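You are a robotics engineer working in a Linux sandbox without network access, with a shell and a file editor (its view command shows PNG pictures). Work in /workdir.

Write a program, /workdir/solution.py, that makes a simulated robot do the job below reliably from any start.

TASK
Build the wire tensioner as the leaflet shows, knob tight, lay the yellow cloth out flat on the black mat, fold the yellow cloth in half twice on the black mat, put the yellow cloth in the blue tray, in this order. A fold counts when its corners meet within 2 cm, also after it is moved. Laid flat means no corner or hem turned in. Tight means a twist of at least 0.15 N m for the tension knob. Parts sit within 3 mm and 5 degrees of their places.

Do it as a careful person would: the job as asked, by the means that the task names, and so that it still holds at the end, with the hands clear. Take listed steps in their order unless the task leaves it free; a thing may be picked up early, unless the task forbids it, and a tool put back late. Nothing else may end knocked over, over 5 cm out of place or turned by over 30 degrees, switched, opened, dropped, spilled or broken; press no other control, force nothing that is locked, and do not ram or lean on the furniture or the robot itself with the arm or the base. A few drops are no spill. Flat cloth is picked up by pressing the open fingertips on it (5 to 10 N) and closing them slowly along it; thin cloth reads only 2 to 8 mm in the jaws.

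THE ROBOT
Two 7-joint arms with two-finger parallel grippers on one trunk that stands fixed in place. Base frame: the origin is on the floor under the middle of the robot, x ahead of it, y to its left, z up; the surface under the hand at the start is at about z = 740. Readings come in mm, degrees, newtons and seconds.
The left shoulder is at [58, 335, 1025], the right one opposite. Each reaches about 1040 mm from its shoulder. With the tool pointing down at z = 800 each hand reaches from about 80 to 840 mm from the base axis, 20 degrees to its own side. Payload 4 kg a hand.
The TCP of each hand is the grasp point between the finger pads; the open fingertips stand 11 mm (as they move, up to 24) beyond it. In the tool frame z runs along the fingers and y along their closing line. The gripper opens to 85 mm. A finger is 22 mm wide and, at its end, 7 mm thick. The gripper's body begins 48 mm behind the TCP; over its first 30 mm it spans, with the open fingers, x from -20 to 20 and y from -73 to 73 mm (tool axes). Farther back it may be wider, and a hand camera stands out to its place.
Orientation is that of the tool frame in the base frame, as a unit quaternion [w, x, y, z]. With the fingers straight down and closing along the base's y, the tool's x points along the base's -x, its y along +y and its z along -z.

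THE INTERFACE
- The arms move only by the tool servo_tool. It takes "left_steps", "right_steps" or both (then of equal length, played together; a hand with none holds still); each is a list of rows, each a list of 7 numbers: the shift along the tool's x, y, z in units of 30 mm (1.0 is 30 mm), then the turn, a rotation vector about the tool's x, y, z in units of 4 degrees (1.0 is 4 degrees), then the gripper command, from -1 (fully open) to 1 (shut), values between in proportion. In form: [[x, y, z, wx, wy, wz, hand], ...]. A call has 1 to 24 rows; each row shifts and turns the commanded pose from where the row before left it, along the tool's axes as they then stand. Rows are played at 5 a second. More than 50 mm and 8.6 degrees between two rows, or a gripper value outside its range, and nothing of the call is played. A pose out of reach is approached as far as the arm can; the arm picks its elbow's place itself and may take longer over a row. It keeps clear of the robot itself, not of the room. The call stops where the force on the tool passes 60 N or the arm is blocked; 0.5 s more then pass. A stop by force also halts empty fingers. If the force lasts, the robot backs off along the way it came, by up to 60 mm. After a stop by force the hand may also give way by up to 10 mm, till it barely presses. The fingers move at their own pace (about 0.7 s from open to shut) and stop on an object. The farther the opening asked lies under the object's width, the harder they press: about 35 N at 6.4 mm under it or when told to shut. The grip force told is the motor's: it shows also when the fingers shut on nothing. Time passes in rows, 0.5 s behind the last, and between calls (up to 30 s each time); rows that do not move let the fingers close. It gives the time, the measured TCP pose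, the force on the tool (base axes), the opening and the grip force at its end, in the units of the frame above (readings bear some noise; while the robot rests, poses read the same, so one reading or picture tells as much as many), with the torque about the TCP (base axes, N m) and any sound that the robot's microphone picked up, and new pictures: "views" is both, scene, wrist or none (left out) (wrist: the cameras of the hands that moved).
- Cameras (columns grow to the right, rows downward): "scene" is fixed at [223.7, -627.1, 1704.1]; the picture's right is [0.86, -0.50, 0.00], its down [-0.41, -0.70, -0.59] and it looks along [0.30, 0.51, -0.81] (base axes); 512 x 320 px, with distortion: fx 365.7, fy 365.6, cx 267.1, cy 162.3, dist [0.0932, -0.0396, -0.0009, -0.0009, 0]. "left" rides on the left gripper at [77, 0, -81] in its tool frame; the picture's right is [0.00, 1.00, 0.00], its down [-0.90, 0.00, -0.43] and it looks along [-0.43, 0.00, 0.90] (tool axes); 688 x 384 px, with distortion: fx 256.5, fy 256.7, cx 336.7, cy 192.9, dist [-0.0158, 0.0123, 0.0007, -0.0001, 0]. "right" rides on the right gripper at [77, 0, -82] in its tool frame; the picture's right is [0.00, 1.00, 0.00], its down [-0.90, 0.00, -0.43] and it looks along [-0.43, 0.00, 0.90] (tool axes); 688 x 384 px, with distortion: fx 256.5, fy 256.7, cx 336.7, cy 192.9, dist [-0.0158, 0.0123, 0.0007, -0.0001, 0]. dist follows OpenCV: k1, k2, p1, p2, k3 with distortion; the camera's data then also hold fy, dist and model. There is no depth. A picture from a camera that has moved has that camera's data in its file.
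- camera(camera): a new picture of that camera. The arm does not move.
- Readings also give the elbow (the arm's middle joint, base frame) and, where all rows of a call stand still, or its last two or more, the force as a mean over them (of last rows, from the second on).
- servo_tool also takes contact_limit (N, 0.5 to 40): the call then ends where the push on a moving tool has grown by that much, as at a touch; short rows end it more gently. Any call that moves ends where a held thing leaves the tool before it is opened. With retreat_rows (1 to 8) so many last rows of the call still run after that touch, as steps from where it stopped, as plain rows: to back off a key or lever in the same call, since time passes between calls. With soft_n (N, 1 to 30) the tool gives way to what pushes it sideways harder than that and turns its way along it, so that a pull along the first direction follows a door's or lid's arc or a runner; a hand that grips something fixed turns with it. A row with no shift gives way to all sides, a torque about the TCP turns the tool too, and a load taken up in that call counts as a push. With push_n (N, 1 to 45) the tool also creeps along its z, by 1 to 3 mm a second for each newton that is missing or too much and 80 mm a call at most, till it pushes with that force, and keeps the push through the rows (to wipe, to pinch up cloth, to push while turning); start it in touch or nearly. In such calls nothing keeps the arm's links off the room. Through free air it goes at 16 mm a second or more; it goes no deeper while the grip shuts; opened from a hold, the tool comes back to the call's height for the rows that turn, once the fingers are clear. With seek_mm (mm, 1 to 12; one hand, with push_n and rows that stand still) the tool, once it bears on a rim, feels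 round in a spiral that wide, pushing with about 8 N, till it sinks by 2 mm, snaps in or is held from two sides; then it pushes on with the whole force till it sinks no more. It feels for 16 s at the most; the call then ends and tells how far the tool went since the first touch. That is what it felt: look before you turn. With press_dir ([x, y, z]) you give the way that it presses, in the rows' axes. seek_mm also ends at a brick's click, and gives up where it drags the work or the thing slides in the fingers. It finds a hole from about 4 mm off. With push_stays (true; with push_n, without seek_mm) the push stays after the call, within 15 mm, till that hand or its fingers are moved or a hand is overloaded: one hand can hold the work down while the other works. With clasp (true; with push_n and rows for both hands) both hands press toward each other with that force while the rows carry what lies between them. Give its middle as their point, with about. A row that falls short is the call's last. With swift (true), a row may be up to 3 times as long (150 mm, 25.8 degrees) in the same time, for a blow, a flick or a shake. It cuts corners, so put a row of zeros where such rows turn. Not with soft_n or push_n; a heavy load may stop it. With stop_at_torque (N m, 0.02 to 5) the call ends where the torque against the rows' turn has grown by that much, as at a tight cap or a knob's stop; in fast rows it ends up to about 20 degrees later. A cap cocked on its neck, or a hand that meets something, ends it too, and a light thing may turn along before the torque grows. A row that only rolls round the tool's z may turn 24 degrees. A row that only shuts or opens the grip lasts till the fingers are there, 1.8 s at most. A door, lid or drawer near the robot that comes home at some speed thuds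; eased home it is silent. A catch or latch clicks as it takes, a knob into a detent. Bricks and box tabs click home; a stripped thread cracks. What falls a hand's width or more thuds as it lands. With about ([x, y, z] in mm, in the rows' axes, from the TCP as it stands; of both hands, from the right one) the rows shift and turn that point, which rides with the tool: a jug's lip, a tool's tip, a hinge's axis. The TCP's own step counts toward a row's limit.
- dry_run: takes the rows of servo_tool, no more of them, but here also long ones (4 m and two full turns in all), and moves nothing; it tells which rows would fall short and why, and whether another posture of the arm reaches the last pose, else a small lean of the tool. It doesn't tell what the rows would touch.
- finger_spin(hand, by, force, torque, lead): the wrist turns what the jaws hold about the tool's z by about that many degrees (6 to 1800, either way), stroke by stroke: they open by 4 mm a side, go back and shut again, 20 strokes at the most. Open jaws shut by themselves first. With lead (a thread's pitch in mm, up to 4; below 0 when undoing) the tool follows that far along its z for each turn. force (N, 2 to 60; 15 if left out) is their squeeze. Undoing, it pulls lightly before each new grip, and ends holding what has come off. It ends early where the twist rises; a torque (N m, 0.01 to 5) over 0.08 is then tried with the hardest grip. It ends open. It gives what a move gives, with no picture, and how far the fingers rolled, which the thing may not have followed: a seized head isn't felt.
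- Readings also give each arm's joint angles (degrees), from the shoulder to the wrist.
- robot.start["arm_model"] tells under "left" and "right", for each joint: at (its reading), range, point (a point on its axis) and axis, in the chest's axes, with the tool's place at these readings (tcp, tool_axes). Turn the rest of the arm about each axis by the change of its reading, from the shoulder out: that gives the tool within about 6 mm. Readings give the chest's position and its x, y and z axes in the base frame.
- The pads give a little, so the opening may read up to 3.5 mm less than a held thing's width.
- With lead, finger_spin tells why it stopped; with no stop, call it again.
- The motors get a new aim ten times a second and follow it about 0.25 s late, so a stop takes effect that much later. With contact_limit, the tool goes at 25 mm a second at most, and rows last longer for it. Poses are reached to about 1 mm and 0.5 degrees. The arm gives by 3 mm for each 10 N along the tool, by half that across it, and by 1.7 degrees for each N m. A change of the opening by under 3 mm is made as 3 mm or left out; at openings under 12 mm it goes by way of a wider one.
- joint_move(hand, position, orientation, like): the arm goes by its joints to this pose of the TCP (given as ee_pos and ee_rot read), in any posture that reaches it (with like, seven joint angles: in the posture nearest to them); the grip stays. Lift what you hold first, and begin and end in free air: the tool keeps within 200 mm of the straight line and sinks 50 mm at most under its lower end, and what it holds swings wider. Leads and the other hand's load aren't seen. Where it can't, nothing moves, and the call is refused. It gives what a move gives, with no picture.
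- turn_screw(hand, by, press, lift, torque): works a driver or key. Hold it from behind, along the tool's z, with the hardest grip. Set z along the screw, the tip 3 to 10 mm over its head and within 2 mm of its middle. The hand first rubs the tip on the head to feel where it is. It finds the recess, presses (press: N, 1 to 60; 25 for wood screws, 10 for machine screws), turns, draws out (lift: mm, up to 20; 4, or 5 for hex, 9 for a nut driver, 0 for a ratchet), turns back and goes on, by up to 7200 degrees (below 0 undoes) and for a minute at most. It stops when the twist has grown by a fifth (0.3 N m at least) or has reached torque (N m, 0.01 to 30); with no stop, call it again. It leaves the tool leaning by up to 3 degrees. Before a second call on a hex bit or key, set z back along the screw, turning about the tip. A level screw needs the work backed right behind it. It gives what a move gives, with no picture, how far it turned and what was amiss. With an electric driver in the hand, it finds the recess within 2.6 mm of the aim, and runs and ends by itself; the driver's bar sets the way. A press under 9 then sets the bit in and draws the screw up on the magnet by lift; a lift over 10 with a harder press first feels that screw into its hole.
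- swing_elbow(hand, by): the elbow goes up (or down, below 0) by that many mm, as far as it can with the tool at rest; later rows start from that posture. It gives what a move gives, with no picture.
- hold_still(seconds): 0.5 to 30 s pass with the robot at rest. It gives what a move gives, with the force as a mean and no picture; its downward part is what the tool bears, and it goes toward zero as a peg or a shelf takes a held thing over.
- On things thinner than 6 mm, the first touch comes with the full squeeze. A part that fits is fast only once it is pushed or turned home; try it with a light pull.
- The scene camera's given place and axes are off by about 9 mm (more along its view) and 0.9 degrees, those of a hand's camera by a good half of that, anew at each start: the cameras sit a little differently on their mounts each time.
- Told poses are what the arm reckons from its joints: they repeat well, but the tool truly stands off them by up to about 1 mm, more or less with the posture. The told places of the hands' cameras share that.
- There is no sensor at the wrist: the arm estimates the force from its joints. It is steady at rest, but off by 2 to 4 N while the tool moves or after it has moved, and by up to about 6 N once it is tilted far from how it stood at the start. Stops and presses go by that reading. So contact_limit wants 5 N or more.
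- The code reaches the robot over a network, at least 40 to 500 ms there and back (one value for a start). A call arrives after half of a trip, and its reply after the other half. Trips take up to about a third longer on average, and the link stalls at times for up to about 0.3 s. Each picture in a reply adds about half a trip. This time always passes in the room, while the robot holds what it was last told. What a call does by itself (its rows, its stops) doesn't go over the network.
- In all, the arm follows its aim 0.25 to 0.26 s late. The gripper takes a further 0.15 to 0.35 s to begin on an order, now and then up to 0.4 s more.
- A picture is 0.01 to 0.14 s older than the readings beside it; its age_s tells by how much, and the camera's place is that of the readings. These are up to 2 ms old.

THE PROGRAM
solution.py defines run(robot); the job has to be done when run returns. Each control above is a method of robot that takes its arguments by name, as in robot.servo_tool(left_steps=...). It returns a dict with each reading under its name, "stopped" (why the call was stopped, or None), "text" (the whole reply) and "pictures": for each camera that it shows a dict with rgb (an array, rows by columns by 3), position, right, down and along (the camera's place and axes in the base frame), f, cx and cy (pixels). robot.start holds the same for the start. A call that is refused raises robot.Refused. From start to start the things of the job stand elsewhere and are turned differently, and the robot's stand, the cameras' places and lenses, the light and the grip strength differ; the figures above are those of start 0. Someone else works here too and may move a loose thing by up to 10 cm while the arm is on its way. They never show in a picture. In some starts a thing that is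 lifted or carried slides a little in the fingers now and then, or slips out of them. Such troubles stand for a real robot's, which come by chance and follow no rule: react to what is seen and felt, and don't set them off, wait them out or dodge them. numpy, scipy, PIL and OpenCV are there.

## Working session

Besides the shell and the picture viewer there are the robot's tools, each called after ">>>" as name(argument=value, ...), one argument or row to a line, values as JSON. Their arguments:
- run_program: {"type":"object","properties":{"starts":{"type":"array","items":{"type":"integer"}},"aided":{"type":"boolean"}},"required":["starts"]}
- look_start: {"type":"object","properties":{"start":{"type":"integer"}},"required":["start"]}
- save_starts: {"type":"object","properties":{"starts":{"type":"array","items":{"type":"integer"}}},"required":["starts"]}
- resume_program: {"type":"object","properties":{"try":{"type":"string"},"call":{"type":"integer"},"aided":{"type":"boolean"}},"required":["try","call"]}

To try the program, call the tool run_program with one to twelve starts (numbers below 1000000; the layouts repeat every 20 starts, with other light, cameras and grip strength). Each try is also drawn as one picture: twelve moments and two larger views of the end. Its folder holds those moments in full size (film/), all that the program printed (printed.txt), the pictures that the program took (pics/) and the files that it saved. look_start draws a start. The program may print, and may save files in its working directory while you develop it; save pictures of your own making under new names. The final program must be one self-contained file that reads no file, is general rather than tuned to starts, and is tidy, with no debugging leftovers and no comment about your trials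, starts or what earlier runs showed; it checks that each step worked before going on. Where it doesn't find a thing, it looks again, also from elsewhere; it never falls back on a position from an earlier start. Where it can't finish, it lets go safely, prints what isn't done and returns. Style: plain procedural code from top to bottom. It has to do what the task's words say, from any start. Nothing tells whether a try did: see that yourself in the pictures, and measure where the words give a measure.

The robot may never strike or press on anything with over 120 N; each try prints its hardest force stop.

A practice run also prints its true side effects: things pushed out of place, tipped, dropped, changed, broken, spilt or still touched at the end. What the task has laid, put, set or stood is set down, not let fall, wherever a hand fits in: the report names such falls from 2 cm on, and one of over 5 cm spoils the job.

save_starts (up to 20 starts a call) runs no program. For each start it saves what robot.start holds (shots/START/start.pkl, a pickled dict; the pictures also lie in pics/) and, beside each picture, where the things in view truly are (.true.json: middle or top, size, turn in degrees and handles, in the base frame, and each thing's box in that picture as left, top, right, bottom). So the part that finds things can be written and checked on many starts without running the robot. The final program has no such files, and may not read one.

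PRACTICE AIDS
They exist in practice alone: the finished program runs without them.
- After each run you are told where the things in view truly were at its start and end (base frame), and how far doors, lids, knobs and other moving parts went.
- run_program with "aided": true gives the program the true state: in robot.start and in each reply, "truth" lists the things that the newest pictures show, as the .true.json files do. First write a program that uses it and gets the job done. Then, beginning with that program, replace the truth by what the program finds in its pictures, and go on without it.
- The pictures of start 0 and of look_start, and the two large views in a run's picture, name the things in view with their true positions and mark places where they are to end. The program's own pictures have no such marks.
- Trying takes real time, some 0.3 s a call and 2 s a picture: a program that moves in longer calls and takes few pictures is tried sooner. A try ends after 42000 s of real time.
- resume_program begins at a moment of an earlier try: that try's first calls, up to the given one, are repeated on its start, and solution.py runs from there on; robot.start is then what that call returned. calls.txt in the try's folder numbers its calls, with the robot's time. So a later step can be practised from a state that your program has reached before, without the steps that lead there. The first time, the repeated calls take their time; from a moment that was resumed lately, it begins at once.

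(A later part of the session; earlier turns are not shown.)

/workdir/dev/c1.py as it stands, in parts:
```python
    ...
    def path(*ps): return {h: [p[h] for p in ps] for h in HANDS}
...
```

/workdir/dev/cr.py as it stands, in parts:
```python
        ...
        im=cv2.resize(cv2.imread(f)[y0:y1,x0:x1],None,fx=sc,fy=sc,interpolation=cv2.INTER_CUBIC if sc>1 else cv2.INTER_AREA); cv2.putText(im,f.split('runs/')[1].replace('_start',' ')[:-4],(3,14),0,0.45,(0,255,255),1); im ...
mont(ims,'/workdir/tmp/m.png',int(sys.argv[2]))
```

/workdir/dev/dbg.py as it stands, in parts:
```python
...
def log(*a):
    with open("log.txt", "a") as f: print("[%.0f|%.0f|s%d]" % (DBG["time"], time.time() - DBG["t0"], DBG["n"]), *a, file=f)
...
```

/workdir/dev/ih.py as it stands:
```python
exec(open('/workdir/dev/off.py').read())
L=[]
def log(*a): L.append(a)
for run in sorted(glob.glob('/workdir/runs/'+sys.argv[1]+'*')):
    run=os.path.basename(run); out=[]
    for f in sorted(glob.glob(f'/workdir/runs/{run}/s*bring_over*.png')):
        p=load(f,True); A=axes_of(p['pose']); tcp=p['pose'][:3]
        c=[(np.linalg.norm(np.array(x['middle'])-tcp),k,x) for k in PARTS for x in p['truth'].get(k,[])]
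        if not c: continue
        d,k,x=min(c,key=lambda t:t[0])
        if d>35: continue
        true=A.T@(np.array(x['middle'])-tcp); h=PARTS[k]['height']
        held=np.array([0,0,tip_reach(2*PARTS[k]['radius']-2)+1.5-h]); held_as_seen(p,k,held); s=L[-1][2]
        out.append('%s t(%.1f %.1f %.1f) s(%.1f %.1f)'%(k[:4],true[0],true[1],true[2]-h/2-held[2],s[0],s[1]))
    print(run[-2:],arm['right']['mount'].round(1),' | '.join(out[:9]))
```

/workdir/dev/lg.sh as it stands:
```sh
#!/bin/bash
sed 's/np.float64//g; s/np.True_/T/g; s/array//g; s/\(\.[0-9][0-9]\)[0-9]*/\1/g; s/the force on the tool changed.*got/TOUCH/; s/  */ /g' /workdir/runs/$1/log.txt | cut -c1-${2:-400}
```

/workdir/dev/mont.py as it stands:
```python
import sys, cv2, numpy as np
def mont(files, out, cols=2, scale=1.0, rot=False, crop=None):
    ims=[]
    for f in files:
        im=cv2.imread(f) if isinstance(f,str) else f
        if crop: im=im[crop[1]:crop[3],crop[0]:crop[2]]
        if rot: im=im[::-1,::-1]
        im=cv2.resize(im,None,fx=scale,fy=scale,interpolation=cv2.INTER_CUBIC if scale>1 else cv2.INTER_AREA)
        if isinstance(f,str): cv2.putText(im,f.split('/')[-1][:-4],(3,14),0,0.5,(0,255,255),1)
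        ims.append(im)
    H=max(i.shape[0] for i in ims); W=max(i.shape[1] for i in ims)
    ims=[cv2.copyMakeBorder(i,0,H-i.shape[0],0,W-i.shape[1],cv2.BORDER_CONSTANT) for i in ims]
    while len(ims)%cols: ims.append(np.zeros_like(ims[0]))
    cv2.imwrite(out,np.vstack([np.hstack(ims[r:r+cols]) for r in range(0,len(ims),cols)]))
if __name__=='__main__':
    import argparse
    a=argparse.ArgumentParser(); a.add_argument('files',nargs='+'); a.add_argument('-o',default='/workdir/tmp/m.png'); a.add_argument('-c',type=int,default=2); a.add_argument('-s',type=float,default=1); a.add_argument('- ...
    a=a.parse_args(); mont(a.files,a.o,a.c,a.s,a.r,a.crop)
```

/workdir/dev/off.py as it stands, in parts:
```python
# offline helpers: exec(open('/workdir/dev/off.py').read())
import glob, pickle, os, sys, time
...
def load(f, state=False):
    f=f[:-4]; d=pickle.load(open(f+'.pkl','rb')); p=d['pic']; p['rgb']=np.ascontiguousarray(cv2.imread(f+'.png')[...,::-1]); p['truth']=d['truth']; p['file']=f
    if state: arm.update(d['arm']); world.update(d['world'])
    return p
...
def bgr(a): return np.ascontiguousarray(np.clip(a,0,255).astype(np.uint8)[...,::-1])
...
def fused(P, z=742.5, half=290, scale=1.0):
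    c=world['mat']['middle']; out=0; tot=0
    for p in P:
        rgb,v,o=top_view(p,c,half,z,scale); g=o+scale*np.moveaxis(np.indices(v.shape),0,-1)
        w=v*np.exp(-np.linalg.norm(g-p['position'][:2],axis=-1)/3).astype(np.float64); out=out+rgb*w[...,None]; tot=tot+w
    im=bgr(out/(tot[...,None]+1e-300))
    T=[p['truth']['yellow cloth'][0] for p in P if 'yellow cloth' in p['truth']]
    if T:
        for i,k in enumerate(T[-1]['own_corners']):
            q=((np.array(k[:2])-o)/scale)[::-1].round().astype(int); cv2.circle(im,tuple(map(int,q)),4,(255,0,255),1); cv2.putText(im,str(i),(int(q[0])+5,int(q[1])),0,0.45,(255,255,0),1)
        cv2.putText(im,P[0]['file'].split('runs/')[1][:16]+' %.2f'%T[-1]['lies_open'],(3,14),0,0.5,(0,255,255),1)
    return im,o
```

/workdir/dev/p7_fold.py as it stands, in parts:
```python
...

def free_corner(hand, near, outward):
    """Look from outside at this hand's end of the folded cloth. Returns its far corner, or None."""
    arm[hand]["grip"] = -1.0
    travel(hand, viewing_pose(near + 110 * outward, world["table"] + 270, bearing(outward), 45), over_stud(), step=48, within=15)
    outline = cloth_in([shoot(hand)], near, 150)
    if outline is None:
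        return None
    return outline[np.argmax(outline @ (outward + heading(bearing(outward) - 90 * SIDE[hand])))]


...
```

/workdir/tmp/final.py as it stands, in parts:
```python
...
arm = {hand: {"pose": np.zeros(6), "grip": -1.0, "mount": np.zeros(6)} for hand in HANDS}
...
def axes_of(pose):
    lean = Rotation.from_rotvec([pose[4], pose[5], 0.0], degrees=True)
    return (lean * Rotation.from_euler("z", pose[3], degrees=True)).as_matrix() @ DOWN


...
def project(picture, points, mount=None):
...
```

```bash
cd /workdir/dev; sed -i "s/x\['middle'\]/x['centre']/g; s/out.append('%s t(%.1f %.1f %.1f) s(%.1f %.1f)'%(k\[:4\],true\[0\],true\[1\],true\[2\]-h\/2-held\[2\],s\[0\],s\[1\]))/ft=p['truth'].get('tensioner foot',[{'centre':world['stud']}])[0]['centre']; e=A.T@(world['stud']-ft); out.append('%s %.1f\/%.1f z%.0f T%d e%.1f'%(k[:3],true[0],s[0],true[2]-h\/2-held[2],x['tilt'],e[0]))/" ih.py; python3 ih.py 076
```

```text
64 [-0.2  0.  10.  -0.2 -0.  -0.4] pre -0.8/0.0 z-0 T1 e0.6 | fel -0.4/0.0 z-0 T1 e1.1 | fel -0.7/1.4 z1 T1 e1.3 | fel -0.9/1.1 z1 T1 e0.9 | fel -1.0/1.4 z1 T2 e1.3 | fel -1.1/1.1 z2 T1 e1.1
65 [ 1.2 -4.  10.5 -0.2  0.1  0.3] pre -1.5/-2.4 z-0 T1 e0.6 | fel -0.3/-1.0 z-0 T0 e0.7 | fel -0.9/-1.5 z-1 T9 e-0.1 | fel -0.8/-5.6 z-2 T13 e0.2 | fel -0.9/-0.4 z1 T0 e-0.1 | fel -1.3/-6.1 z-3 T5 e0.3 | fel -0.1/-0.8 z-5 T20 e0.0 | fel 0.0/-4.5 z-6 T19 e-0.3
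66 [ 1.6  3.  13.3 -0.6 -0.1 -0.1] pre 1.0/1.0 z-0 T0 e-0.0
67 [ 1.1  2.1 -1.7  0.4  0.3 -0.1] pre 0.7/1.1 z0 T0 e-0.9 | fel 0.2/0.7 z-0 T0 e-0.4 | fel 0.3/0.7 z1 T0 e-1.1 | pre 0.8/0.7 z-0 T0 e-1.0 | buf 1.5/-0.0 z-0 T2 e-2.3 | thr 2.1/1.8 z-0 T1 e-2.6 | ten 0.4/0.0 z0 T1 e-2.2
68 [-1.1  1.5 -3.7 -0.5  0.8 -0.5] pre 0.5/1.1 z1 T0 e-1.2 | fel -0.4/-0.7 z-0 T3 e-0.8 | fel -0.3/0.4 z1 T0 e-0.8 | pre 1.2/1.3 z1 T0 e-0.1 | buf 0.4/1.1 z1 T1 e-0.1 | thr 1.4/1.0 z0 T0 e0.7 | ten 2.6/2.2 z1 T0 e0.8
69 [-2.7  1.6  2.8  0.4  0.9 -0.4] pre -1.1/-0.2 z-0 T1 e0.4 | fel 1.0/1.4 z-1 T1 e0.4 | fel 0.0/0.3 z-0 T1 e0.5 | fel 0.0/0.2 z-1 T1 e-0.0 | pre 1.2/0.9 z-1 T1 e0.2 | buf -0.8/-1.1 z-1 T2 e0.6 | thr -1.0/-0.9 z-2 T1 e0.5 | ten 1.3/1.4 z-1 T0 e0.8
70 [ 2.1 -1.1  3.2 -0.  -0.1 -0.2] pre -0.2/0.1 z-1 T1 e-0.2 | fel -0.1/0.1 z-0 T2 e-0.2 | fel 0.1/0.2 z0 T1 e-0.5 | pre 0.1/0.1 z0 T2 e-0.3 | buf 0.7/0.6 z-0 T2 e-0.9 | thr -0.3/0.1 z-0 T1 e-1.1 | ten -0.7/-0.3 z0 T1 e-0.3
71 [-2.  -1.1  1.7  0.2  0.4  0.2] pre 0.4/0.0 z-0 T2 e-1.0 | fel 0.5/0.5 z1 T1 e-0.4 | fel 0.5/0.5 z-0 T3 e-1.0 | pre 0.1/0.5 z1 T2 e0.7 | buf 0.9/-0.0 z-1 T3 e0.4 | thr 0.6/1.0 z0 T2 e0.6 | ten -0.0/0.0 z1 T2 e0.1
72 [ 0.4  3.3  7.  -0.3 -0.1  0.3] pre -1.9/-1.0 z-1 T0 e0.5 | fel -0.5/0.1 z0 T0 e0.1 | fel 0.3/1.1 z0 T0 e0.3 | pre 0.0/1.1 z-0 T0 e0.8 | pre 0.7/1.1 z-0 T0 e0.3 | buf -0.4/0.6 z0 T0 e0.9 | thr 0.3/1.7 z-0 T0 e0.8 | ten -1.4/-1.0 z-1 T0 e1.2 | ten -1.2/-1.0 z-0 T0 e0.8
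73 [-0.1  0.1 -8.9 -0.2 -0.2  0.6] pre 0.5/0.7 z1 T0 e1.0 | fel -0.3/-0.4 z1 T0 e0.9 | fel -0.4/-0.4 z0 T0 e-0.2 | fel -1.0/-0.4 z0 T0 e0.1 | fel -1.2/-0.4 z1 T0 e-0.6 | pre -0.7/0.0 z0 T0 e0.2 | buf -1.0/-1.1 z-0 T1 e0.2 | thr -0.9/-0.7 z-0 T0 e1.3 | ten -0.1/0.3 z1 T0 e1.4
74 [ 1.6  0.4  8.7  0.2  0.3 -0.1] pre -0.2/-1.1 z-1 T0 e0.2 | fel 0.4/0.3 z0 T0 e0.2 | fel -0.1/-0.4 z-1 T1 e0.5 | pre -0.8/-0.7 z-1 T0 e-0.3 | buf -1.6/-1.8 z-1 T1 e-0.5 | thr -0.3/0.0 z-0 T0 e0.5 | ten -0.1/-1.1 z-1 T0 e0.4
75 [-1.5  7.2 -1.1  0.1  0.  -0.8] pre 0.9/1.1 z0 T1 e-0.8 | fel 1.3/1.8 z1 T1 e-1.3 | fel -0.3/0.7 z1 T2 e-0.0 | pre 0.8/0.7 z0 T2 e-0.3 | buf 0.8/0.7 z0 T1 e-0.9 | thr 0.2/0.7 z0 T1 e-1.3 | ten 0.7/-3.2 z-3 T1 e-0.5
```

```bash
cd /workdir/dev; grep -h -A3 "gripped tension" ../runs/076*/log.txt >/dev/null; for s in 67 68 69 70 71 72 73 74; do echo "== $s" $(./lg.sh 076_start$s 60 | grep -B0 -A12 "gripped tension" | grep "enter\|down" | cut -d' ' -f2-4) $(./lg.sh 076_start$s 60 | grep twist | cut -d' ' -f2-); ./lg.sh 076_start$s 175 | grep "BUILT\|FLAT\|FOLD\|FAIL\|TRAY\|AGAIN\|TROUBLE\|left the tool" | sed 's/tip .*max/max/; s/stopped in row.*(\(.*\) hand): the held.*/slip \1/; s/gap.*//'; done
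```

```text
== 67 enter False 5.71 down False 7.91 twist 0.83 False 2
[515|750|s54] BUILT
[658|1100|s64] FLAT
[686|1158|s66] FOLD1 [608, -85, 743] [[6, 5, 1], [-16, -333, 6], [-20, -334, 2]] max 340 open 0.54 top 759.0 
[766|1375|s80] FOLD2 [607, -63, 743] [[6, 5, 2], [6, 11, 1], [4, -3, 16]] max 20 open 0.28 top 766.0 
[876|1744|s95] TRAY [584, 341, 745] [[-5, 9, 1], [-5, 10, 3], [-2, -2, 8]] max 14 open 0.27 top 767.0 
== 68 enter True 6.59 down False 6.59 twist 0.62 False 2
[406|641|s54] BUILT
[595|1037|s68] !! slip right
[738|1381|s78] !! slip right
[788|1468|s82] !! slip left
[1110|2296|s102] TROUBLE the cloth does not lie flat
== 69 enter True 0.15 down False 6.79 twist 0.44 False 2
[447|766|s57] BUILT
[590|1103|s69] FLAT
[630|1195|s73] FOLD1 [599, -179, 743] [[-7, -8, 0], [-31, -339, 0], [-25, -338, 2]] max 341 open 0.52 top 757.0 
[702|1372|s87] FOLD2 [596, -159, 744] [[-7, -6, -1], [2, -10, 7], [2, -5, 1]] max 13 open 0.28 top 765.0 
[795|1700|s101] TRAY [435, 231, 745] [[2, -7, 0], [6, -10, 6], [4, -2, 1]] max 13 open 0.27 top 768.0 
== 70 enter False 4.40 down False 6.60 twist 0.54 False 2
[481|768|s54] BUILT
[670|1147|s70] !! slip right
[1151|2352|s100] TROUBLE the cloth does not lie flat
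== 71 enter True -0.09 down False 6.60 twist 0.06 False 0 twist 0.1 False 0 twist 0.42 False 2
[508|739|s54] BUILT
[654|1026|s66] FLAT
[718|1135|s72] FOLD1 [593, -79, 743] [[4, 3, 2], [-4, -337, 3], [-5, -335, 0]] max 340 open 0.52 top 761.0 
[800|1352|s86] FOLD2 [590, -68, 743] [[4, 1, 2], [3, 9, 2], [-11, -9, 28]] max 34 open 0.28 top 782.0 
[902|1694|s101] TRAY [455, 362, 756] [[5, -6, -2], [9, 6, 3], [1, -32, 12]] max 41 open 0.25 top 786.0 
[1345|2708|s135] !! slip right
[1454|3009|s143] FLAT
[1516|3114|s149] FOLD1 [596, -78, 743] [[-1, 1, 14], [28, -335, 4], [7, -317, 0]] max 337 open 0.53 top 757.0 
[1593|3344|s163] FOLD2 [597, -63, 743] [[-1, 0, 14], [-10, -2, 47], [-10, -33, 39]] max 52 open 0.26 top 794.0 
[1640|3457|s168] FAIL tray
[1645|3465|s170] AGAIN [595, -68, 744] [[-15, 7, 14], [-10, 5, 24], [-15, -18, 13]] max 27 open 0.26 top 786.0 
[1672|3547|s173] FAIL tray
[1677|3554|s175] AGAIN [598, -64, 747] [[-34, -1, 1], [-14, -7, 11], [-25, -32, 6]] max 41 open 0.27 top 790.0 
[1701|3631|s178] FAIL tray
[1706|3638|s180] AGAIN [600, -60, 745] [[-48, 1, 11], [-22, -19, 12], [-35, -40, 3]] max 53 open 0.29 top 786.0 
[1706|3638|s180] TROUBLE the cloth's corners did not stay together
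== 72 enter False 5.19 down False 6.70 twist 0.04 False 0 twist -0.01 False 0 twist 0.11 False 0 twist 0.11 False 0 twist 0.12 False 0 twist 0.22 False 1 twist 0.24 False 2
[587|917|s60] BUILT
[760|1374|s74] FLAT
[817|1458|s80] FOLD1 [599, -85, 743] [[1, -8, 1], [-16, -337, 2], [-20, -337, 0]] max 338 open 0.52 top 761.0 
[898|1672|s94] FOLD2 [596, -71, 743] [[0, -6, 2], [-2, 6, 7], [-5, -8, 6]] max 14 open 0.28 top 770.0 
[1006|1974|s109] TRAY [502, 339, 745] [[-13, -8, 2], [-19, 4, 7], [-19, -18, 6]] max 26 open 0.26 top 775.0 
[1062|2064|s115] !! slip left
[1802|3742|s164] !! slip right
[1855|3841|s166] TROUBLE the cloth does not lie flat
== 73 enter True -0.10 down False 6.40 twist 0.64 False 2
[104|82|s25] !! slip right
[105|83|s25] !! slip right
[125|98|s29] !! slip right
[184|160|s38] !! slip right
[196|170|s40] !! heard:thud slip right
[564|809|s85] BUILT
[706|1144|s97] FLAT
[752|1254|s99] FOLD1 [604, -63, 743] [[2, -2, 3], [22, -334, 6], [24, -343, 0]] max 343 open 0.53 top 761.0 
[820|1417|s113] FOLD2 [605, -38, 743] [[1, -1, 2], [6, -9, 3], [12, -19, 4]] max 22 open 0.27 top 771.0 
[845|1438|s116] !! slip left
[911|1625|s120] !! slip right
[1012|1880|s128] FLAT
[1041|1945|s130] FOLD1 [596, -58, 743] [[3, 7, 4], [21, -328, 3], [16, -333, 0]] max 340 open 0.52 top 762.0 
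[1110|2151|s144] FOLD2 [597, -19, 743] [[4, 7, 5], [6, -7, 2], [11, -10, 7]] max 18 open 0.28 top 771.0 
[1144|2256|s148] FAIL tray
[1149|2260|s150] AGAIN [592, -26, 743] [[4, 7, 4], [6, -6, 2], [11, -11, 9]] max 20 open 0.27 top 784.0 
[1238|2559|s162] TRAY [447, 477, 745] [[30, -9, 5], [21, -16, 3], [13, -52, 0]] max 54 open 0.29 top 775.0 
[1269|2577|s165] TROUBLE the cloth's corners did not stay together
== 74 enter False 5.80 down False 7.00 twist 0.64 False 2
[445|718|s54] BUILT
[597|996|s70] FLAT
[648|1092|s76] FOLD1 [610, -164, 743] [[3, -5, 3], [-13, -344, 2], [-15, -339, 0]] max 344 open 0.53 top 761.0 
[721|1276|s90] FOLD2 [606, -143, 743] [[1, -6, 1], [1, 6, 1], [5, -9, 7]] max 17 open 0.28 top 770.0 
[811|1538|s104] TRAY [628, 291, 745] [[6, -16, 11], [9, -4, 16], [16, -20, 12]] max 28 open 0.26 top 775.0 
[846|1605|s109] !! slip left
[1090|2292|s127] !! slip left
[1165|2487|s133] !! slip left
[1565|3467|s155] TROUBLE the cloth does not lie flat
```

```bash
cd /workdir/dev; for s in 67 69 72 73 74; do echo "== $s"; ./lg.sh 076_start$s 230 | awk '/FOLD2/{on=1} on{print} /TRAY/{on=0} /VIEW/{on=0}' | grep -v "folded?\|] tray {\|] clamp \|] under" | sed 's/open .* gap/gap/; s/\], \[/|/g; s/,//g' | cut -c1-170; done
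```

```text
== 67
[766|1375|s80] FOLD2 [607 -63 743] [[6 5 2|6 11 1|4 -3 16]] tip [[57 -20 -259|55 -34 -244]] max 20 gap [85.3 85.3]
[812|1437|s84] edge 3.7
[812|1445|s86] clamped [607 -63 743] [[5 5 1|6 10 3|3 -3 9]] tip [[30 16 -3|27 3 3]] max 14 gap [3.7 0.0]
[822|1487|s87] raised [609 -60 743] [[5 5 5|4 11 7|6 -3 13]] tip [[0 -116 -131|3 -130 -125]] max 15 gap [3.7 84.7]
[834|1554|s89] slid [619 -47 746] [[4 8 13|4 12 18|3 -1 18]] tip [[50 34 4|49 21 4]] max 22 gap [3.7 30.3]
[836|1570|s90] shut [617 -34 766] [[-1 8 11|0 11 16|-4 1 11]] tip [[44 13 27|40 3 22]] max 19 gap [3.7 4.4]
[862|1714|s92] laid [578 346 766] [[-4 6 13|-5 7 19|-2 -2 13]] tip [[28 34 30|31 24 24]] max 21 gap [85.3 4.1]
[864|1725|s93] opened [578 344 762] [[-1 4 14|-2 6 17|4 -7 12]] tip [[28 43 20|33 30 15]] max 18 gap [85.3 24.5]
[868|1738|s94] off [584 341 745] [[-5 9 1|-5 10 3|-2 -2 8]] tip [[-9 5 -14|-6 -8 -9]] max 14 gap [85.3 24.5]
[876|1744|s95] TRAY [584 341 745] [[-5 9 1|-5 10 3|-2 -2 8]] tip [[286 -732 -287|290 -745 -282]] max 14 gap [85.3 24.5]
== 69
[702|1372|s87] FOLD2 [596 -159 744] [[-7 -6 -1|2 -10 7|2 -5 1]] tip [[158 -35 -251|158 -30 -257]] max 13 gap [85.3 84.7]
[738|1425|s90] edge 4.9
[738|1427|s92] clamped [596 -159 744] [[-7 -6 -1|3 -10 4|3 -5 4]] tip [[30 11 -1|30 16 -1]] max 11 gap [4.9 0.0]
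[745|1455|s93] raised [593 -158 747] [[-2 -7 -1|5 -11 3|3 -5 -1]] tip [[-11 -119 -131|-12 -113 -135]] max 12 gap [4.9 84.7]
[755|1504|s95] slid [602 -150 760] [[-3 -7 -6|3 -13 0|2 -5 -2]] tip [[53 24 0|53 32 -2]] max 13 gap [4.9 29.9]
[758|1522|s96] shut [594 -136 779] [[-2 -3 -7|-5 -13 1|2 -4 -1]] tip [[36 2 26|43 11 24]] max 13 gap [4.9 4.9]
[782|1668|s98] laid [429 243 783] [[0 -3 -8|5 -7 -4|3 -1 -2]] tip [[27 29 24|25 34 26]] max 9 gap [84.7 4.3]
[784|1680|s99] opened [426 238 777] [[2 -5 -7|13 -10 -3|8 -1 -2]] tip [[29 36 18|24 45 19]] max 17 gap [84.7 23.5]
[787|1692|s100] off [435 233 756] [[1 -5 -11|6 -9 -1|4 -2 2]] tip [[-8 -4 -4|-10 4 -1]] max 14 gap [84.7 23.5]
[795|1700|s101] TRAY [435 231 745] [[2 -7 0|6 -10 6|4 -2 1]] tip [[124 -662 -286|122 -653 -291]] max 13 gap [84.7 23.5]
== 72
[898|1672|s94] FOLD2 [596 -71 743] [[0 -6 2|-2 6 7|-5 -8 6]] tip [[101 -8 -252|98 -21 -253]] max 14 gap [84.8 85.1]
[942|1740|s98] edge 8.3
[942|1744|s100] clamped [596 -71 743] [[0 -6 1|-2 5 6|-5 -8 6]] tip [[26 20 1|23 7 1]] max 13 gap [8.3 0.0]
[950|1778|s101] raised [607 -52 743] [[-11 -9 2|-12 3 7|-21 -14 6]] tip [[11 -133 -131|1 -150 -132]] max 26 gap [5.8 85.1]
[963|1831|s103] slid [621 -34 747] [[-13 -6 8|-9 -2 21|-23 -14 15]] tip [[45 26 8|31 14 2]] max 31 gap [5.8 30.1]
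[965|1844|s104] shut [612 -39 753] [[-4 -17 12|-2 -14 28|-14 -21 14]] tip [[42 9 27|29 3 13]] max 32 gap [5.8 4.8]
[991|1945|s106] laid [482 334 759] [[3 -17 9|5 -16 26|0 -26 10]] tip [[28 29 30|22 20 14]] max 31 gap [85.1 4.5]
[993|1955|s107] opened [493 336 756] [[-7 -15 7|-6 -10 22|-11 -25 12]] tip [[24 42 19|19 27 9]] max 29 gap [85.1 23.7]
[996|1967|s108] off [502 339 745] [[-13 -8 2|-19 4 7|-19 -18 6]] tip [[-13 4 -10|-13 -17 -11]] max 26 gap [85.1 23.7]
[1006|1974|s109] TRAY [502 339 745] [[-13 -8 2|-19 4 7|-19 -18 6]] tip [[208 -739 -288|208 -760 -289]] max 26 gap [85.1 23.7]
== 73
[820|1417|s113] FOLD2 [605 -38 743] [[1 -1 2|6 -9 3|12 -19 4]] tip [[163 26 -257|169 16 -256]] max 22 gap [85.2 84.8]
[834|1426|s116] VIEW [[611 -17 747|608 -28 746|606 -37 745|605 -38 743]] 0.27 771.0 [85.2 84.8]
[1110|2151|s144] FOLD2 [597 -19 743] [[4 7 5|6 -7 2|11 -10 7]] tip [[160 -1 -258|165 -4 -253]] max 18 gap [85.2 85.2]
[1137|2213|s146] edge 3.2
[1137|2216|s148] clamped [597 -19 743] [[4 7 2|7 -8 2|11 -11 6]] tip [[25 10 -3|28 7 1]] max 20 gap [3.2 0.0]
[1144|2256|s148] FAIL tray
[1149|2260|s150] AGAIN [592 -26 743] [[4 7 4|6 -6 2|11 -11 9]] tip [[156 6 -257|160 1 -250]] max 20 gap [84.8 85.2]
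[1166|2315|s151] edge 4.0
[1166|2317|s153] clamped [594 -28 743] [[5 7 3|6 -7 1|11 -13 7]] tip [[120 -39 -4|125 -45 2]] max 21 gap [4.0 0.0]
[1176|2359|s154] raised [595 -33 743] [[4 7 5|5 -6 2|9 -14 7]] tip [[201 -79 -133|205 -87 -128]] max 22 gap [3.6 85.2]
[1190|2420|s156] slid [595 -34 743] [[5 6 5|5 -6 3|8 -14 7]] tip [[100 -23 -14|104 -32 -10]] max 21 gap [3.6 30.4]
[1191|2430|s157] shut [593 -36 743] [[2 8 5|-1 0 4|6 -8 7]] tip [[102 -21 -4|109 -29 -1]] max 16 gap [3.6 4.8]
[1214|2529|s159] laid [441 471 745] [[30 -7 5|22 -14 3|17 -50 1]] tip [[74 -72 -6|69 -108 -8]] max 53 gap [85.2 4.8]
[1215|2535|s160] opened [442 474 745] [[30 -9 5|21 -16 3|15 -52 0]] tip [[69 -69 -9|63 -105 -12]] max 54 gap [85.2 24.4]
[1218|2545|s161] off [447 477 745] [[30 -9 5|21 -16 3|13 -52 0]] tip [[48 -123 -13|40 -159 -16]] max 54 gap [85.2 24.4]
[1225|2552|s161] posture right [ -43.7 68.3 -133.7 104.3 -125.9 -117.6 175.4] [ 381.8 -327.4 1047.3 -104.9 4.2 -2.1]
[1238|2559|s162] TRAY [447 477 745] [[30 -9 5|21 -16 3|13 -52 0]] tip [[292 -884 -287|284 -920 -290]] max 54 gap [85.2 24.4]
== 74
[721|1276|s90] FOLD2 [606 -143 743] [[1 -6 1|1 6 1|5 -9 7]] tip [[47 8 -258|51 -8 -252]] max 17 gap [85.2 85.2]
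[756|1338|s93] edge 7.2
[756|1340|s95] clamped [606 -142 743] [[1 -5 1|1 7 2|5 -7 6]] tip [[30 16 -3|34 1 1]] max 16 gap [7.2 0.0]
[764|1369|s96] raised [606 -134 743] [[-8 -6 2|-10 7 1|-3 -7 4]] tip [[-19 -121 -137|-12 -135 -134]] max 16 gap [4.3 85.2]
[774|1406|s98] slid [616 -113 743] [[-11 -4 5|-8 9 9|-5 -5 6]] tip [[47 27 -7|49 13 -10]] max 15 gap [4.3 30.0]
[776|1415|s99] shut [612 -112 743] [[-12 -8 19|-7 -4 30|-8 -12 21]] tip [[42 4 20|41 -4 11]] max 31 gap [4.3 4.8]
[798|1507|s101] laid [596 302 752] [[9 -17 12|12 -12 24|15 -18 15]] tip [[32 27 21|36 21 12]] max 29 gap [85.2 4.0]
[800|1517|s102] opened [599 307 749] [[7 -13 12|7 -3 20|13 -13 13]] tip [[30 39 12|35 29 5]] max 23 gap [84.8 24.0]
[802|1529|s103] off [630 290 745] [[5 -16 11|7 -4 17|13 -20 11]] tip [[15 17 2|21 2 -4]] max 26 gap [84.8 24.0]
[811|1538|s104] TRAY [628 291 745] [[6 -16 11|9 -4 16|16 -20 12]] tip [[347 -688 -271|354 -704 -275]] max 28 gap [85.2 24.0]
```

```bash
cd /workdir/dev; python3 - <<'EOF'
exec(open('/workdir/dev/off.py').read())
ims=[]
for s,n0 in ((67,80),(69,87),(72,94),(74,90)):
    fs=[f for f in sorted(glob.glob(f'/workdir/runs/076_start{s}/s*.png')) if int(os.path.basename(f)[1:4])>n0]
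    for tag in ('free_corner','slid','shut','laid','off','TRAY_c'):
        f=[f for f in fs if tag in f][0]; p=load(f,True); H=95; Z=1.35
        c=np.array(p['truth']['yellow cloth'][0]['own_corners']); q=project(p,c); m=np.median(q,0).astype(int)+[0,-20]
        im=bgr(cv2.resize(cv2.getRectSubPix(p['rgb'],(2*H,2*H),tuple(map(float,m))),None,fx=Z,fy=Z,interpolation=cv2.INTER_CUBIC))
        for k in q: cv2.circle(im,tuple(int(v) for v in (k-m+H)*Z),2,(255,0,255),-1)
        cv2.putText(im,str(s)+' '+tag,(3,14),0,0.45,(0,255,255),1); ims.append(im)
mont(ims,'/workdir/tmp/m.png',6)
EOF
```

```text
(no output)
```

View /workdir/tmp/m.png

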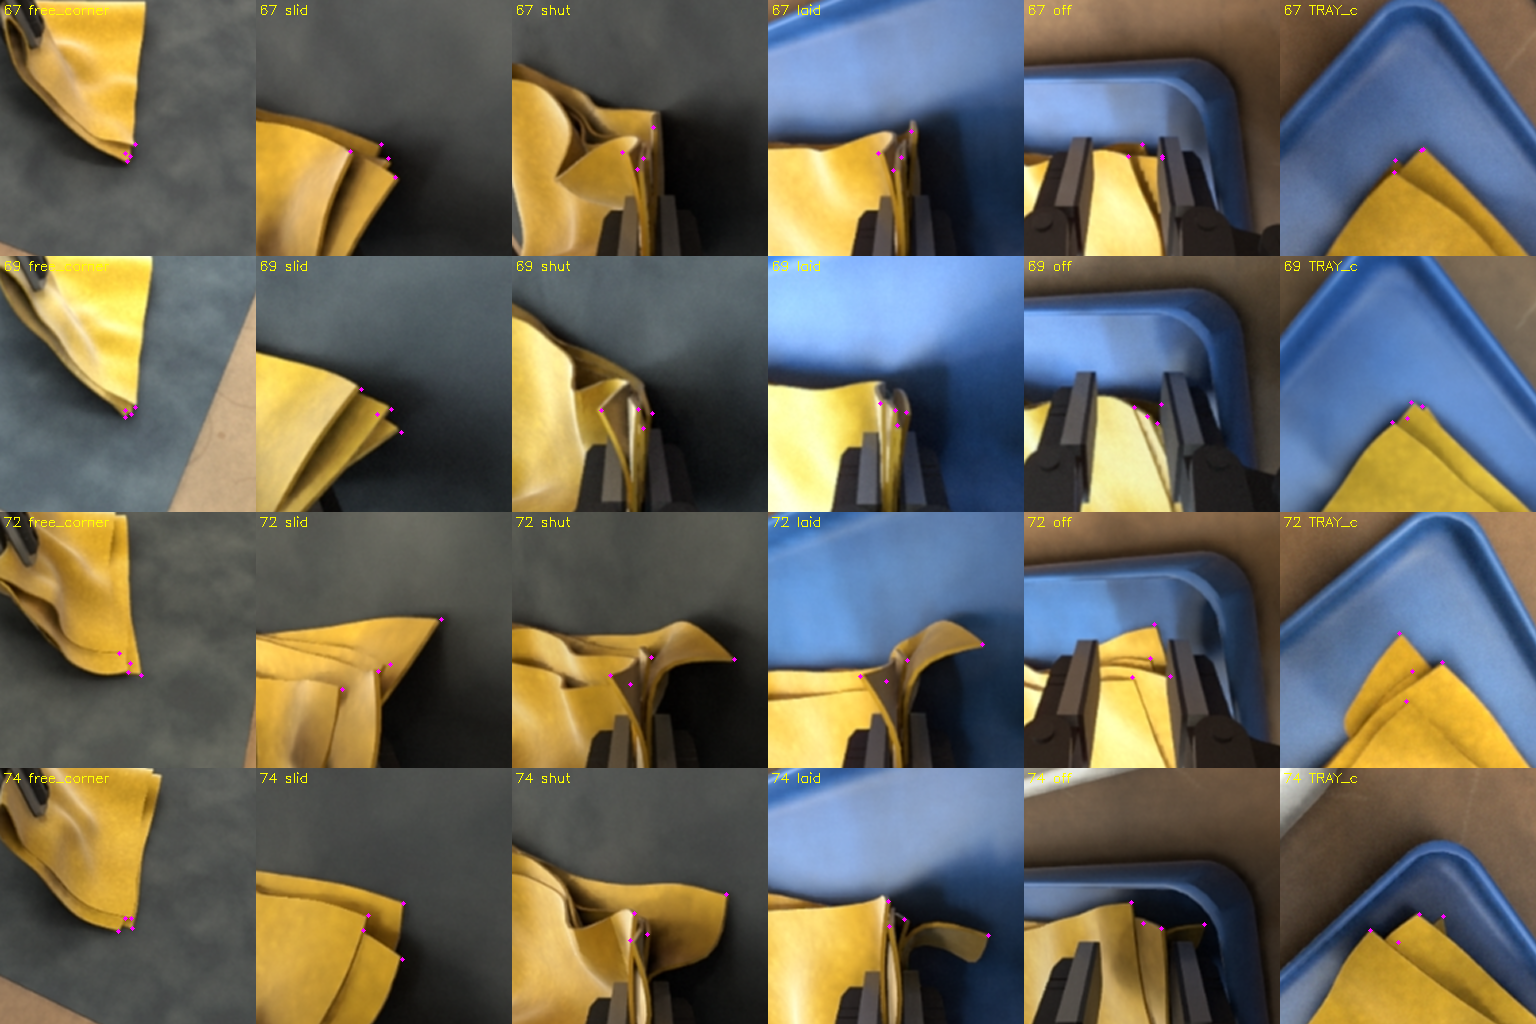

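```bash
cd /workdir/dev; python3 - <<'EOF'
exec(open('/workdir/dev/off.py').read())
ims=[]
for s,n0 in ((67,80),(69,87),(73,144),(72,94),(74,90),(71,86)):
    fs=[f for f in sorted(glob.glob(f'/workdir/runs/076_start{s}/s*.png')) if int(os.path.basename(f)[1:4])>n0]
    for tag in ('clamp.','clamped','edge','free_corner'):
        f=[f for f in fs if tag in f][0]; p=load(f,True); H=80; Z=1.6
        P=arm['left']['pose']; tip=P[:3]+24*axes_of(P)[:,2]
        if tag=='clamp.':
            load([g for g in fs if 'clamped' in g][0],True); P=arm['left']['pose']; tip=P[:3]+24*axes_of(P)[:,2]
        m=np.clip(project(p,tip),(H,H),(688-H,384-H))
        im=bgr(cv2.resize(cv2.getRectSubPix(p['rgb'],(2*H,2*H),tuple(map(float,m))),None,fx=Z,fy=Z,interpolation=cv2.INTER_CUBIC))
        cv2.putText(im,str(s)+' '+tag+' %.1f'%arm['left']['gap'],(3,14),0,0.45,(0,255,255),1); ims.append(im)
mont([ims[4*i+j] for j in range(1,4) for i in range(6)],'/workdir/tmp/m.png',6)
EOF
./lg.sh 076_start71 230 | awk '/FOLD2/{on=1} on{print} /TRAY/{exit}' | grep -v "folded?\|] tray {\|] clamp \|] under" | sed 's/open .* gap/gap/; s/\], \[/|/g; s/,//g' | cut -c1-170
```

```text
[800|1352|s86] FOLD2 [590 -68 743] [[4 1 2|3 9 2|-11 -9 28]] tip [[150 0 -259|137 -17 -233]] max 34 gap [85.1 85.1]
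[841|1412|s90] edge 7.9
[841|1418|s92] clamped [591 -68 743] [[3 0 1|3 14 6|-7 -4 6]] tip [[24 28 1|13 11 1]] max 21 gap [7.9 0.0]
[849|1452|s93] raised [579 -73 743] [[3 0 1|2 15 5|-1 -17 16]] tip [[18 -101 -134|15 -133 -123]] max 35 gap [7.2 85.1]
[861|1511|s95] slid [589 -71 743] [[0 -1 6|7 9 15|-4 -24 18]] tip [[43 44 -1|33 11 2]] max 35 gap [7.2 30.1]
[863|1527|s96] shut [580 -71 753] [[4 -11 14|9 -10 28|-4 -23 7]] tip [[37 15 29|24 2 8]] max 31 gap [7.2 6.5]
[888|1664|s98] laid [433 362 758] [[19 -10 12|23 -13 26|14 -22 2]] tip [[30 20 32|22 11 8]] max 37 gap [84.8 4.3]
[890|1675|s99] opened [433 363 756] [[22 -8 6|28 0 18|19 -34 9]] tip [[33 41 18|24 7 9]] max 40 gap [84.8 24.5]
[893|1687|s100] off [455 362 756] [[5 -6 -2|9 5 3|1 -32 12]] tip [[-6 6 -2|-15 -31 7]] max 40 gap [84.8 24.5]
[902|1694|s101] TRAY [455 362 756] [[5 -6 -2|9 6 3|1 -32 12]] tip [[203 -764 -278|194 -803 -269]] max 41 gap [84.8 24.5]
```

View /workdir/tmp/m.png

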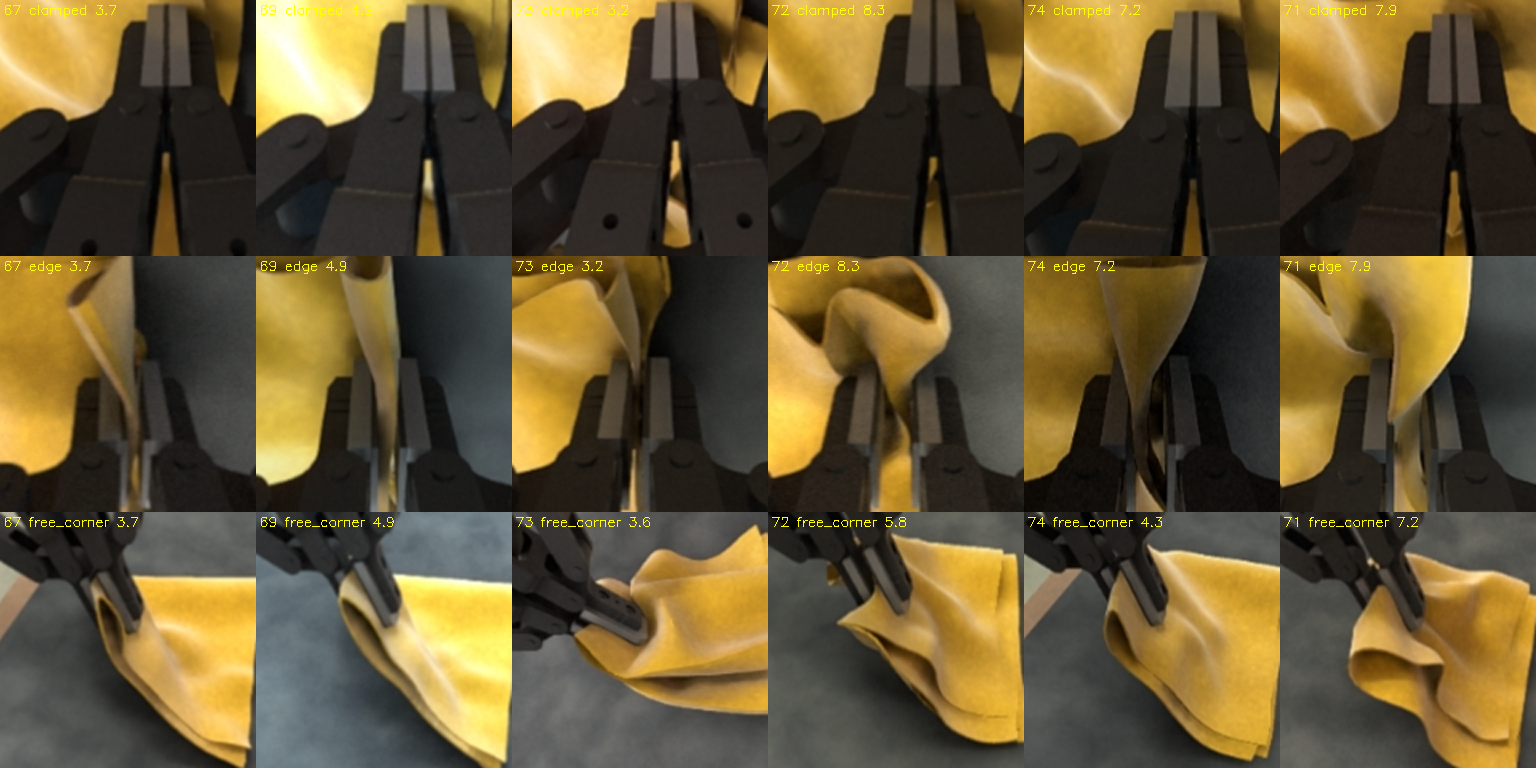

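```bash
cd /workdir/dev; cat vw2.py; for s in 68 70; do echo "== $s"; ./lg.sh 076_start$s 150 | awk '/BUILT/{on=1} on{print}' | grep "choice\|left the tool\|pull\|span\|missed" | sed 's/stopped in row \([0-9]*\).*(\(.*\) hand): the held.*/slip \1 \2/; s/^\[[0-9]*|[0-9]*|//; s/,//g; s/True/T/g; s/False/F/g; s/np.//g; s/choice//' | tr '\n' ';' | cut -c1-1700; echo; done; python3 vw2.py 9 170 076_start68:55-102 076_start70:55-100
```

```text
# vw2.py cols size RUN:first-last[:filter] ...
exec(open('/workdir/dev/off.py').read())
cols=int(sys.argv[1]); S=int(sys.argv[2]); ims=[]
for spec in sys.argv[3:]:
  run,rng,*only=spec.split(':'); a,b=map(int,rng.split('-'))
  F=[f for f in sorted(glob.glob(f'/workdir/runs/{run}/s[0-9]*.png')) if a<=int(os.path.basename(f)[1:4])<=b and (not only or any(o in os.path.basename(f) for o in only))]
  k=0
  while k<len(F):
    f=F[k]
    if 'l_look_at_mat' in f and k+1<len(F):
        ims.append(fused([load(f,True),load(F[k+1],True)],half=250,scale=500/(S-1))[0][:S,:S]); k+=2; continue
    im=cv2.imread(f); h,w=im.shape[:2]; im=cv2.resize(im[:,(w-h)//2:(w+h)//2],(S,S),interpolation=cv2.INTER_AREA)
    cv2.putText(im,run.split('start')[-1]+' '+os.path.basename(f)[:-4],(3,14),0,0.5,(0,255,255),1); ims.append(im); k+=1
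mont(ims,'/workdir/tmp/m.png',cols)
== 68
s60]  0.65 0 0.72 F (T 68 (1.0) 340.0 F);s60] span 333 340.0 300.0;s62]  0.66 1 0.93 F (T 11 (-1.0) 340.0 F);s62] span 305 340.0 340.0;s64]  0.91 0 0.4 F (T -88 (1.0) 300.0 T);s66]  0.96 0 0.81 F (T 2 (-1.0) 300.0 T);s68]  0.94 1 0.5 F (T -88 (1.0) 340.0 T);s68] !! slip 4 right;s70]  0.9 2 0.51 F (T -7 (1.0) 340.0 T);s72]  0.98 0 0.82 F (T 0 (-1.0) 300.0 T);s74]  0.97 1 0.53 F (T 89 (-1.0) 340.0 T);s76]  0.98 2 0.51 F (T 90 (1.0) 300.0 T);s78]  0.97 3 0.55 F (T 89 (1.0) 340.0 T);s78] !! slip 3 right;s80]  0.92 4 0.44 F (T -4 (-1.0) 300.0 F);s80] span 332 300.0 300.0;s82]  0.92 5 0.6 F (T -1 (1.0) 300.0 T);s82] !! slip 4 left;s84]  0.92 6 0.37 F (T 87 (1.0) 340.0 F);s84] span 262 340.0 340.0;s86]  0.88 7 0.27 F (T -86 (-1.0) 300.0 F);s86] span 330 300.0 300.0;s88]  0.89 8 0.44 F (T 85 (-1.0) 340.0 T);s90]  0.44 0 None T (F 49 (1.0) 240 F);s90] span 439 240 240;s92]  0.48 0 0.05 F (T 51 (-1.0) 340.0 F);s92] span 292 340.0 340.0;s94]  0.8 0 0.27 F (T 87 (1.0) 340.0 F);s96]  0.78 1 0.12 F (T -12 (-1.0) 340.0 F);s96] span 298 340.0 340.0;s98]  0.9 0 0.26 F (T -85 (-1.0) 340.0 F);s98] span 310 340.0 340.0;s100]  0.84 1 0.32 F (T -7 (1.0) 340.0 F);s100] span 316 340.0 340.0;s102]  0.75 2 0.21 F (T 11 (-1.0) 300.0 F);s102] span 324 300.0 300.0;

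== 70
s58]  0.5 0 0.19 T (F 24 (1.0) 240 F);s58] span 407 240 240;s60]  0.59 0 0.38 F (T -40 (-1.0) 340.0 F);s60] span 296 340.0 340.0;s62] pull [T F_];s64]  0.99 0 0.86 F (T 88 (-1.0) 300.0 T);s66] pull [T F_];s68] pull [T];s70]  0.99 1 0.5 F (T 90 (1.0) 340.0 T);s70] !! slip 3 right;s72]  0.88 2 0.39 F (T -9 (-1.0) 300.0 T);s74]  0.97 3 0.48 F (T -89 (-1.0) 340.0 T);s76]  0.96 4 0.54 F (T 88 (-1.0) 300.0 T);s78]  0.96 5 0.49 F (T -89 (-1.0) 340.0 T);s80]  0.95 6 0.51 F (T 89 (-1.0) 300.0 T);s82]  0.96 7 0.47 F (T -90 (-1.0) 340.0 T);s84]  0.97 8 0.55 F (T 88 (-1.0) 300.0 T);s86]  0.34 0 0.01 T (F 58 (1.0) 240 F);s86] span 439 240 240;s88]  0.57 0 0.55 F (T -44 (-1.0) 340.0 F);s88] span 296 340.0 340.0;s90] pull [T F_];s92]  0.99 0 0.55 F (T 88 (-1.0) 300.0 T);s94]  0.94 1 0.45 F (T -8 (1.0) 300.0 T);s96]  0.97 2 0.95 F (T 1 (-1.0) 300.0 T);s98]  0.95 3 0.46 F (T -90 (-1.0) 340.0 T);s100]  0.95 4 0.54 F (T 89 (-1.0) 300.0 T);
```

View /workdir/tmp/m.png

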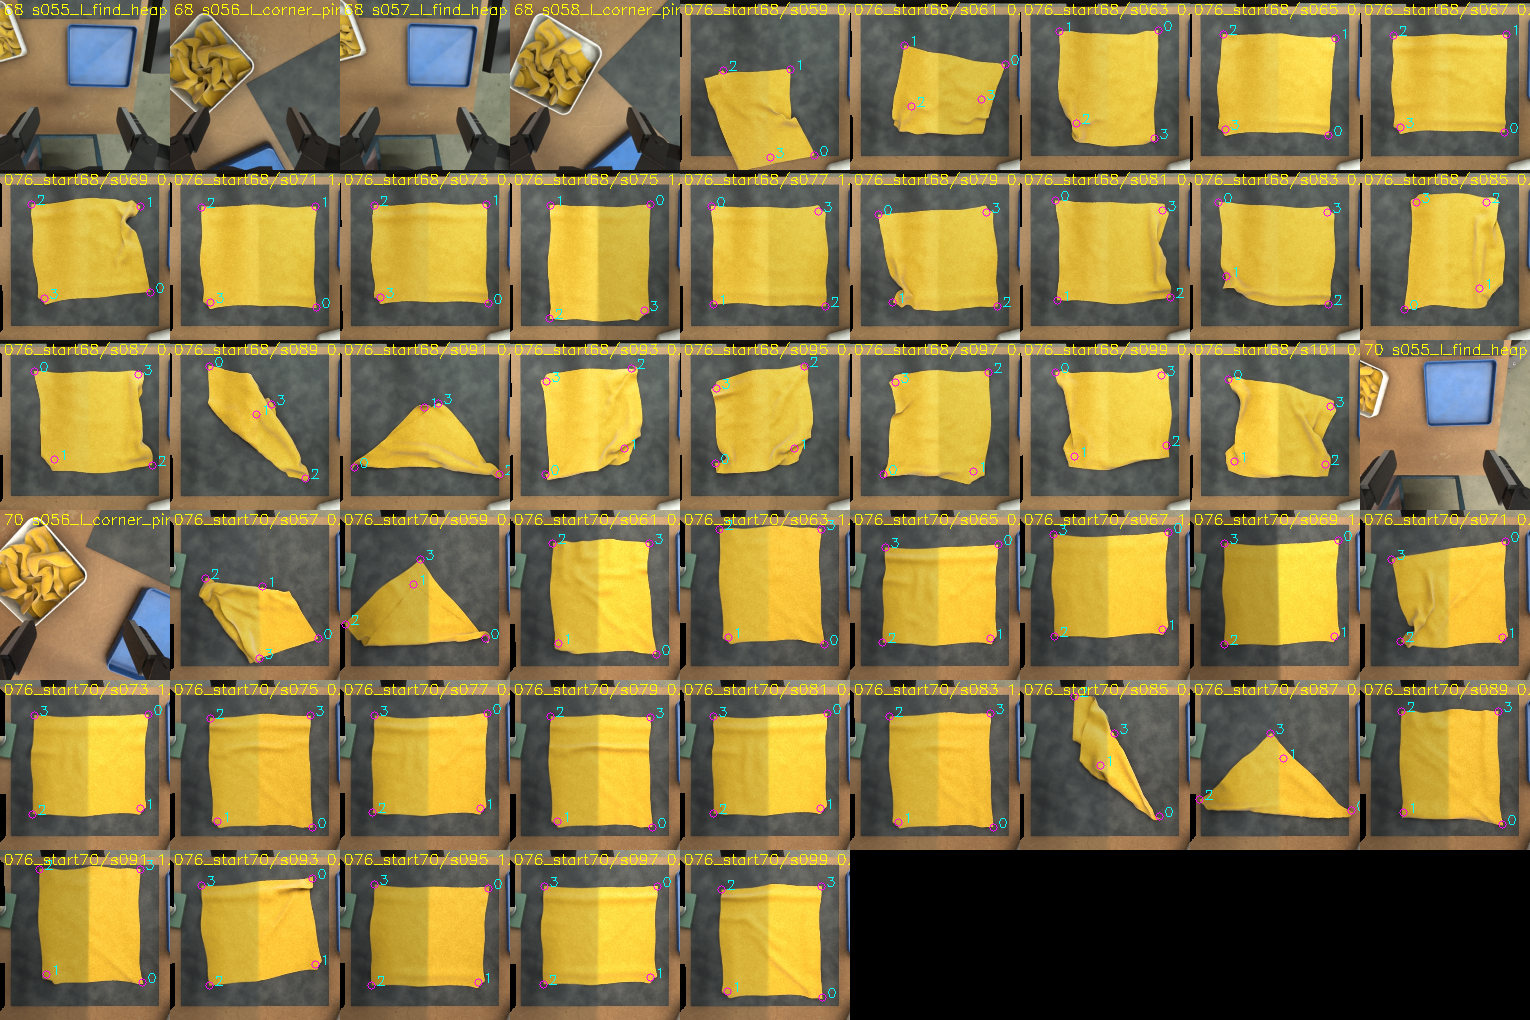

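```bash
cd /workdir/dev; cat > ear.py <<'EOF'
# ear.py RUN: per view, share and for corners 1,3 (inward shift, height)
import re,sys,glob,numpy as np,ast
for d in sorted(glob.glob('/workdir/runs/'+sys.argv[1]+'*')):
    out=[]
    for l in open(d+'/log.txt'):
        m=re.match(r'\[(\d+)\|\d+\|s(\d+)\] VIEW (\[\[.*\]\]) (\S+)',l)
        if 'FLAT' in l: out.append('FLAT')
        if not m or float(m[4])<0.9: continue
        c=np.array(ast.literal_eval(m[3]),float); n=lambda i,j: np.linalg.norm(c[i,:2]-c[j,:2])
        e=['%d/%d'%(min(300-n(i,j),340-n(i,k)),c[i,2]-743) for i,j,k in ((1,0,2),(3,2,0))]
        out.append('s%s:%s'%(m[2],','.join(e)))
    print(d[-2:],' '.join(out))
EOF
python3 ear.py 076; python3 vw2.py 10 150 076_start71:104-143 076_start72:112-166 076_start74:107-155:look_at_mat
```

```text
64 
65 
66 
67 s64:3/0,5/0 FLAT
68 s64:8/0,21/0 s66:8/0,19/0 s68:5/0,27/0 s70:18/0,20/0 s72:0/0,15/0 s74:7/0,20/0 s76:2/0,20/0 s78:6/0,19/0 s80:29/0,19/0 s82:3/0,21/0 s84:28/0,17/0 s86:71/0,20/0 s88:33/0,28/0 s98:33/2,23/0
69 s67:6/0,2/0 s69:1/0,0/0 FLAT s71:1/0,-2/0
70 s62:10/0,11/0 s64:16/0,-1/0 s66:20/0,5/0 s68:11/0,0/0 s70:15/0,0/0 s72:15/0,-1/0 s74:20/0,1/0 s76:18/0,2/0 s78:18/0,7/0 s80:18/0,4/0 s82:19/0,3/0 s84:18/0,0/0 s90:4/8,6/0 s92:13/0,0/0 s94:18/0,4/0 s96:19/0,2/0 s98:24/0,3/0 s100:20/0,2/0
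71 s62:5/0,31/3 s64:11/0,13/12 s66:2/0,9/12 FLAT s68:1/0,8/12 s70:2/0,6/10 s141:10/7,7/12 s143:8/7,4/13 FLAT s145:8/7,3/14 s147:7/7,3/14
72 s72:1/0,8/0 s74:0/0,2/0 FLAT s76:-1/0,1/0 s78:0/0,1/0 s134:18/22,6/1 s136:16/22,0/3 s138:12/22,3/0 s140:13/22,-1/5 s142:13/14,0/5 s144:19/14,5/2 s146:19/14,3/2 s148:19/14,2/3 s150:16/14,4/1 s152:14/14,4/3 s154:15/14,4/1 s156:20/14,6/3 s164:23/0,6/4
73 s95:0/4,1/4 s97:2/4,0/3 FLAT s126:8/1,8/5 s128:0/1,2/6 FLAT
74 s60:6/0,2/0 s62:0/0,3/0 s64:2/0,6/0 s66:6/0,6/0 s68:-2/0,2/0 s70:0/0,1/1 FLAT s72:0/0,-1/0 s74:4/0,0/0 s125:38/1,25/0 s127:34/0,26/0 s133:32/0,31/0 s135:30/4,29/0 s137:24/0,30/0
75 
```

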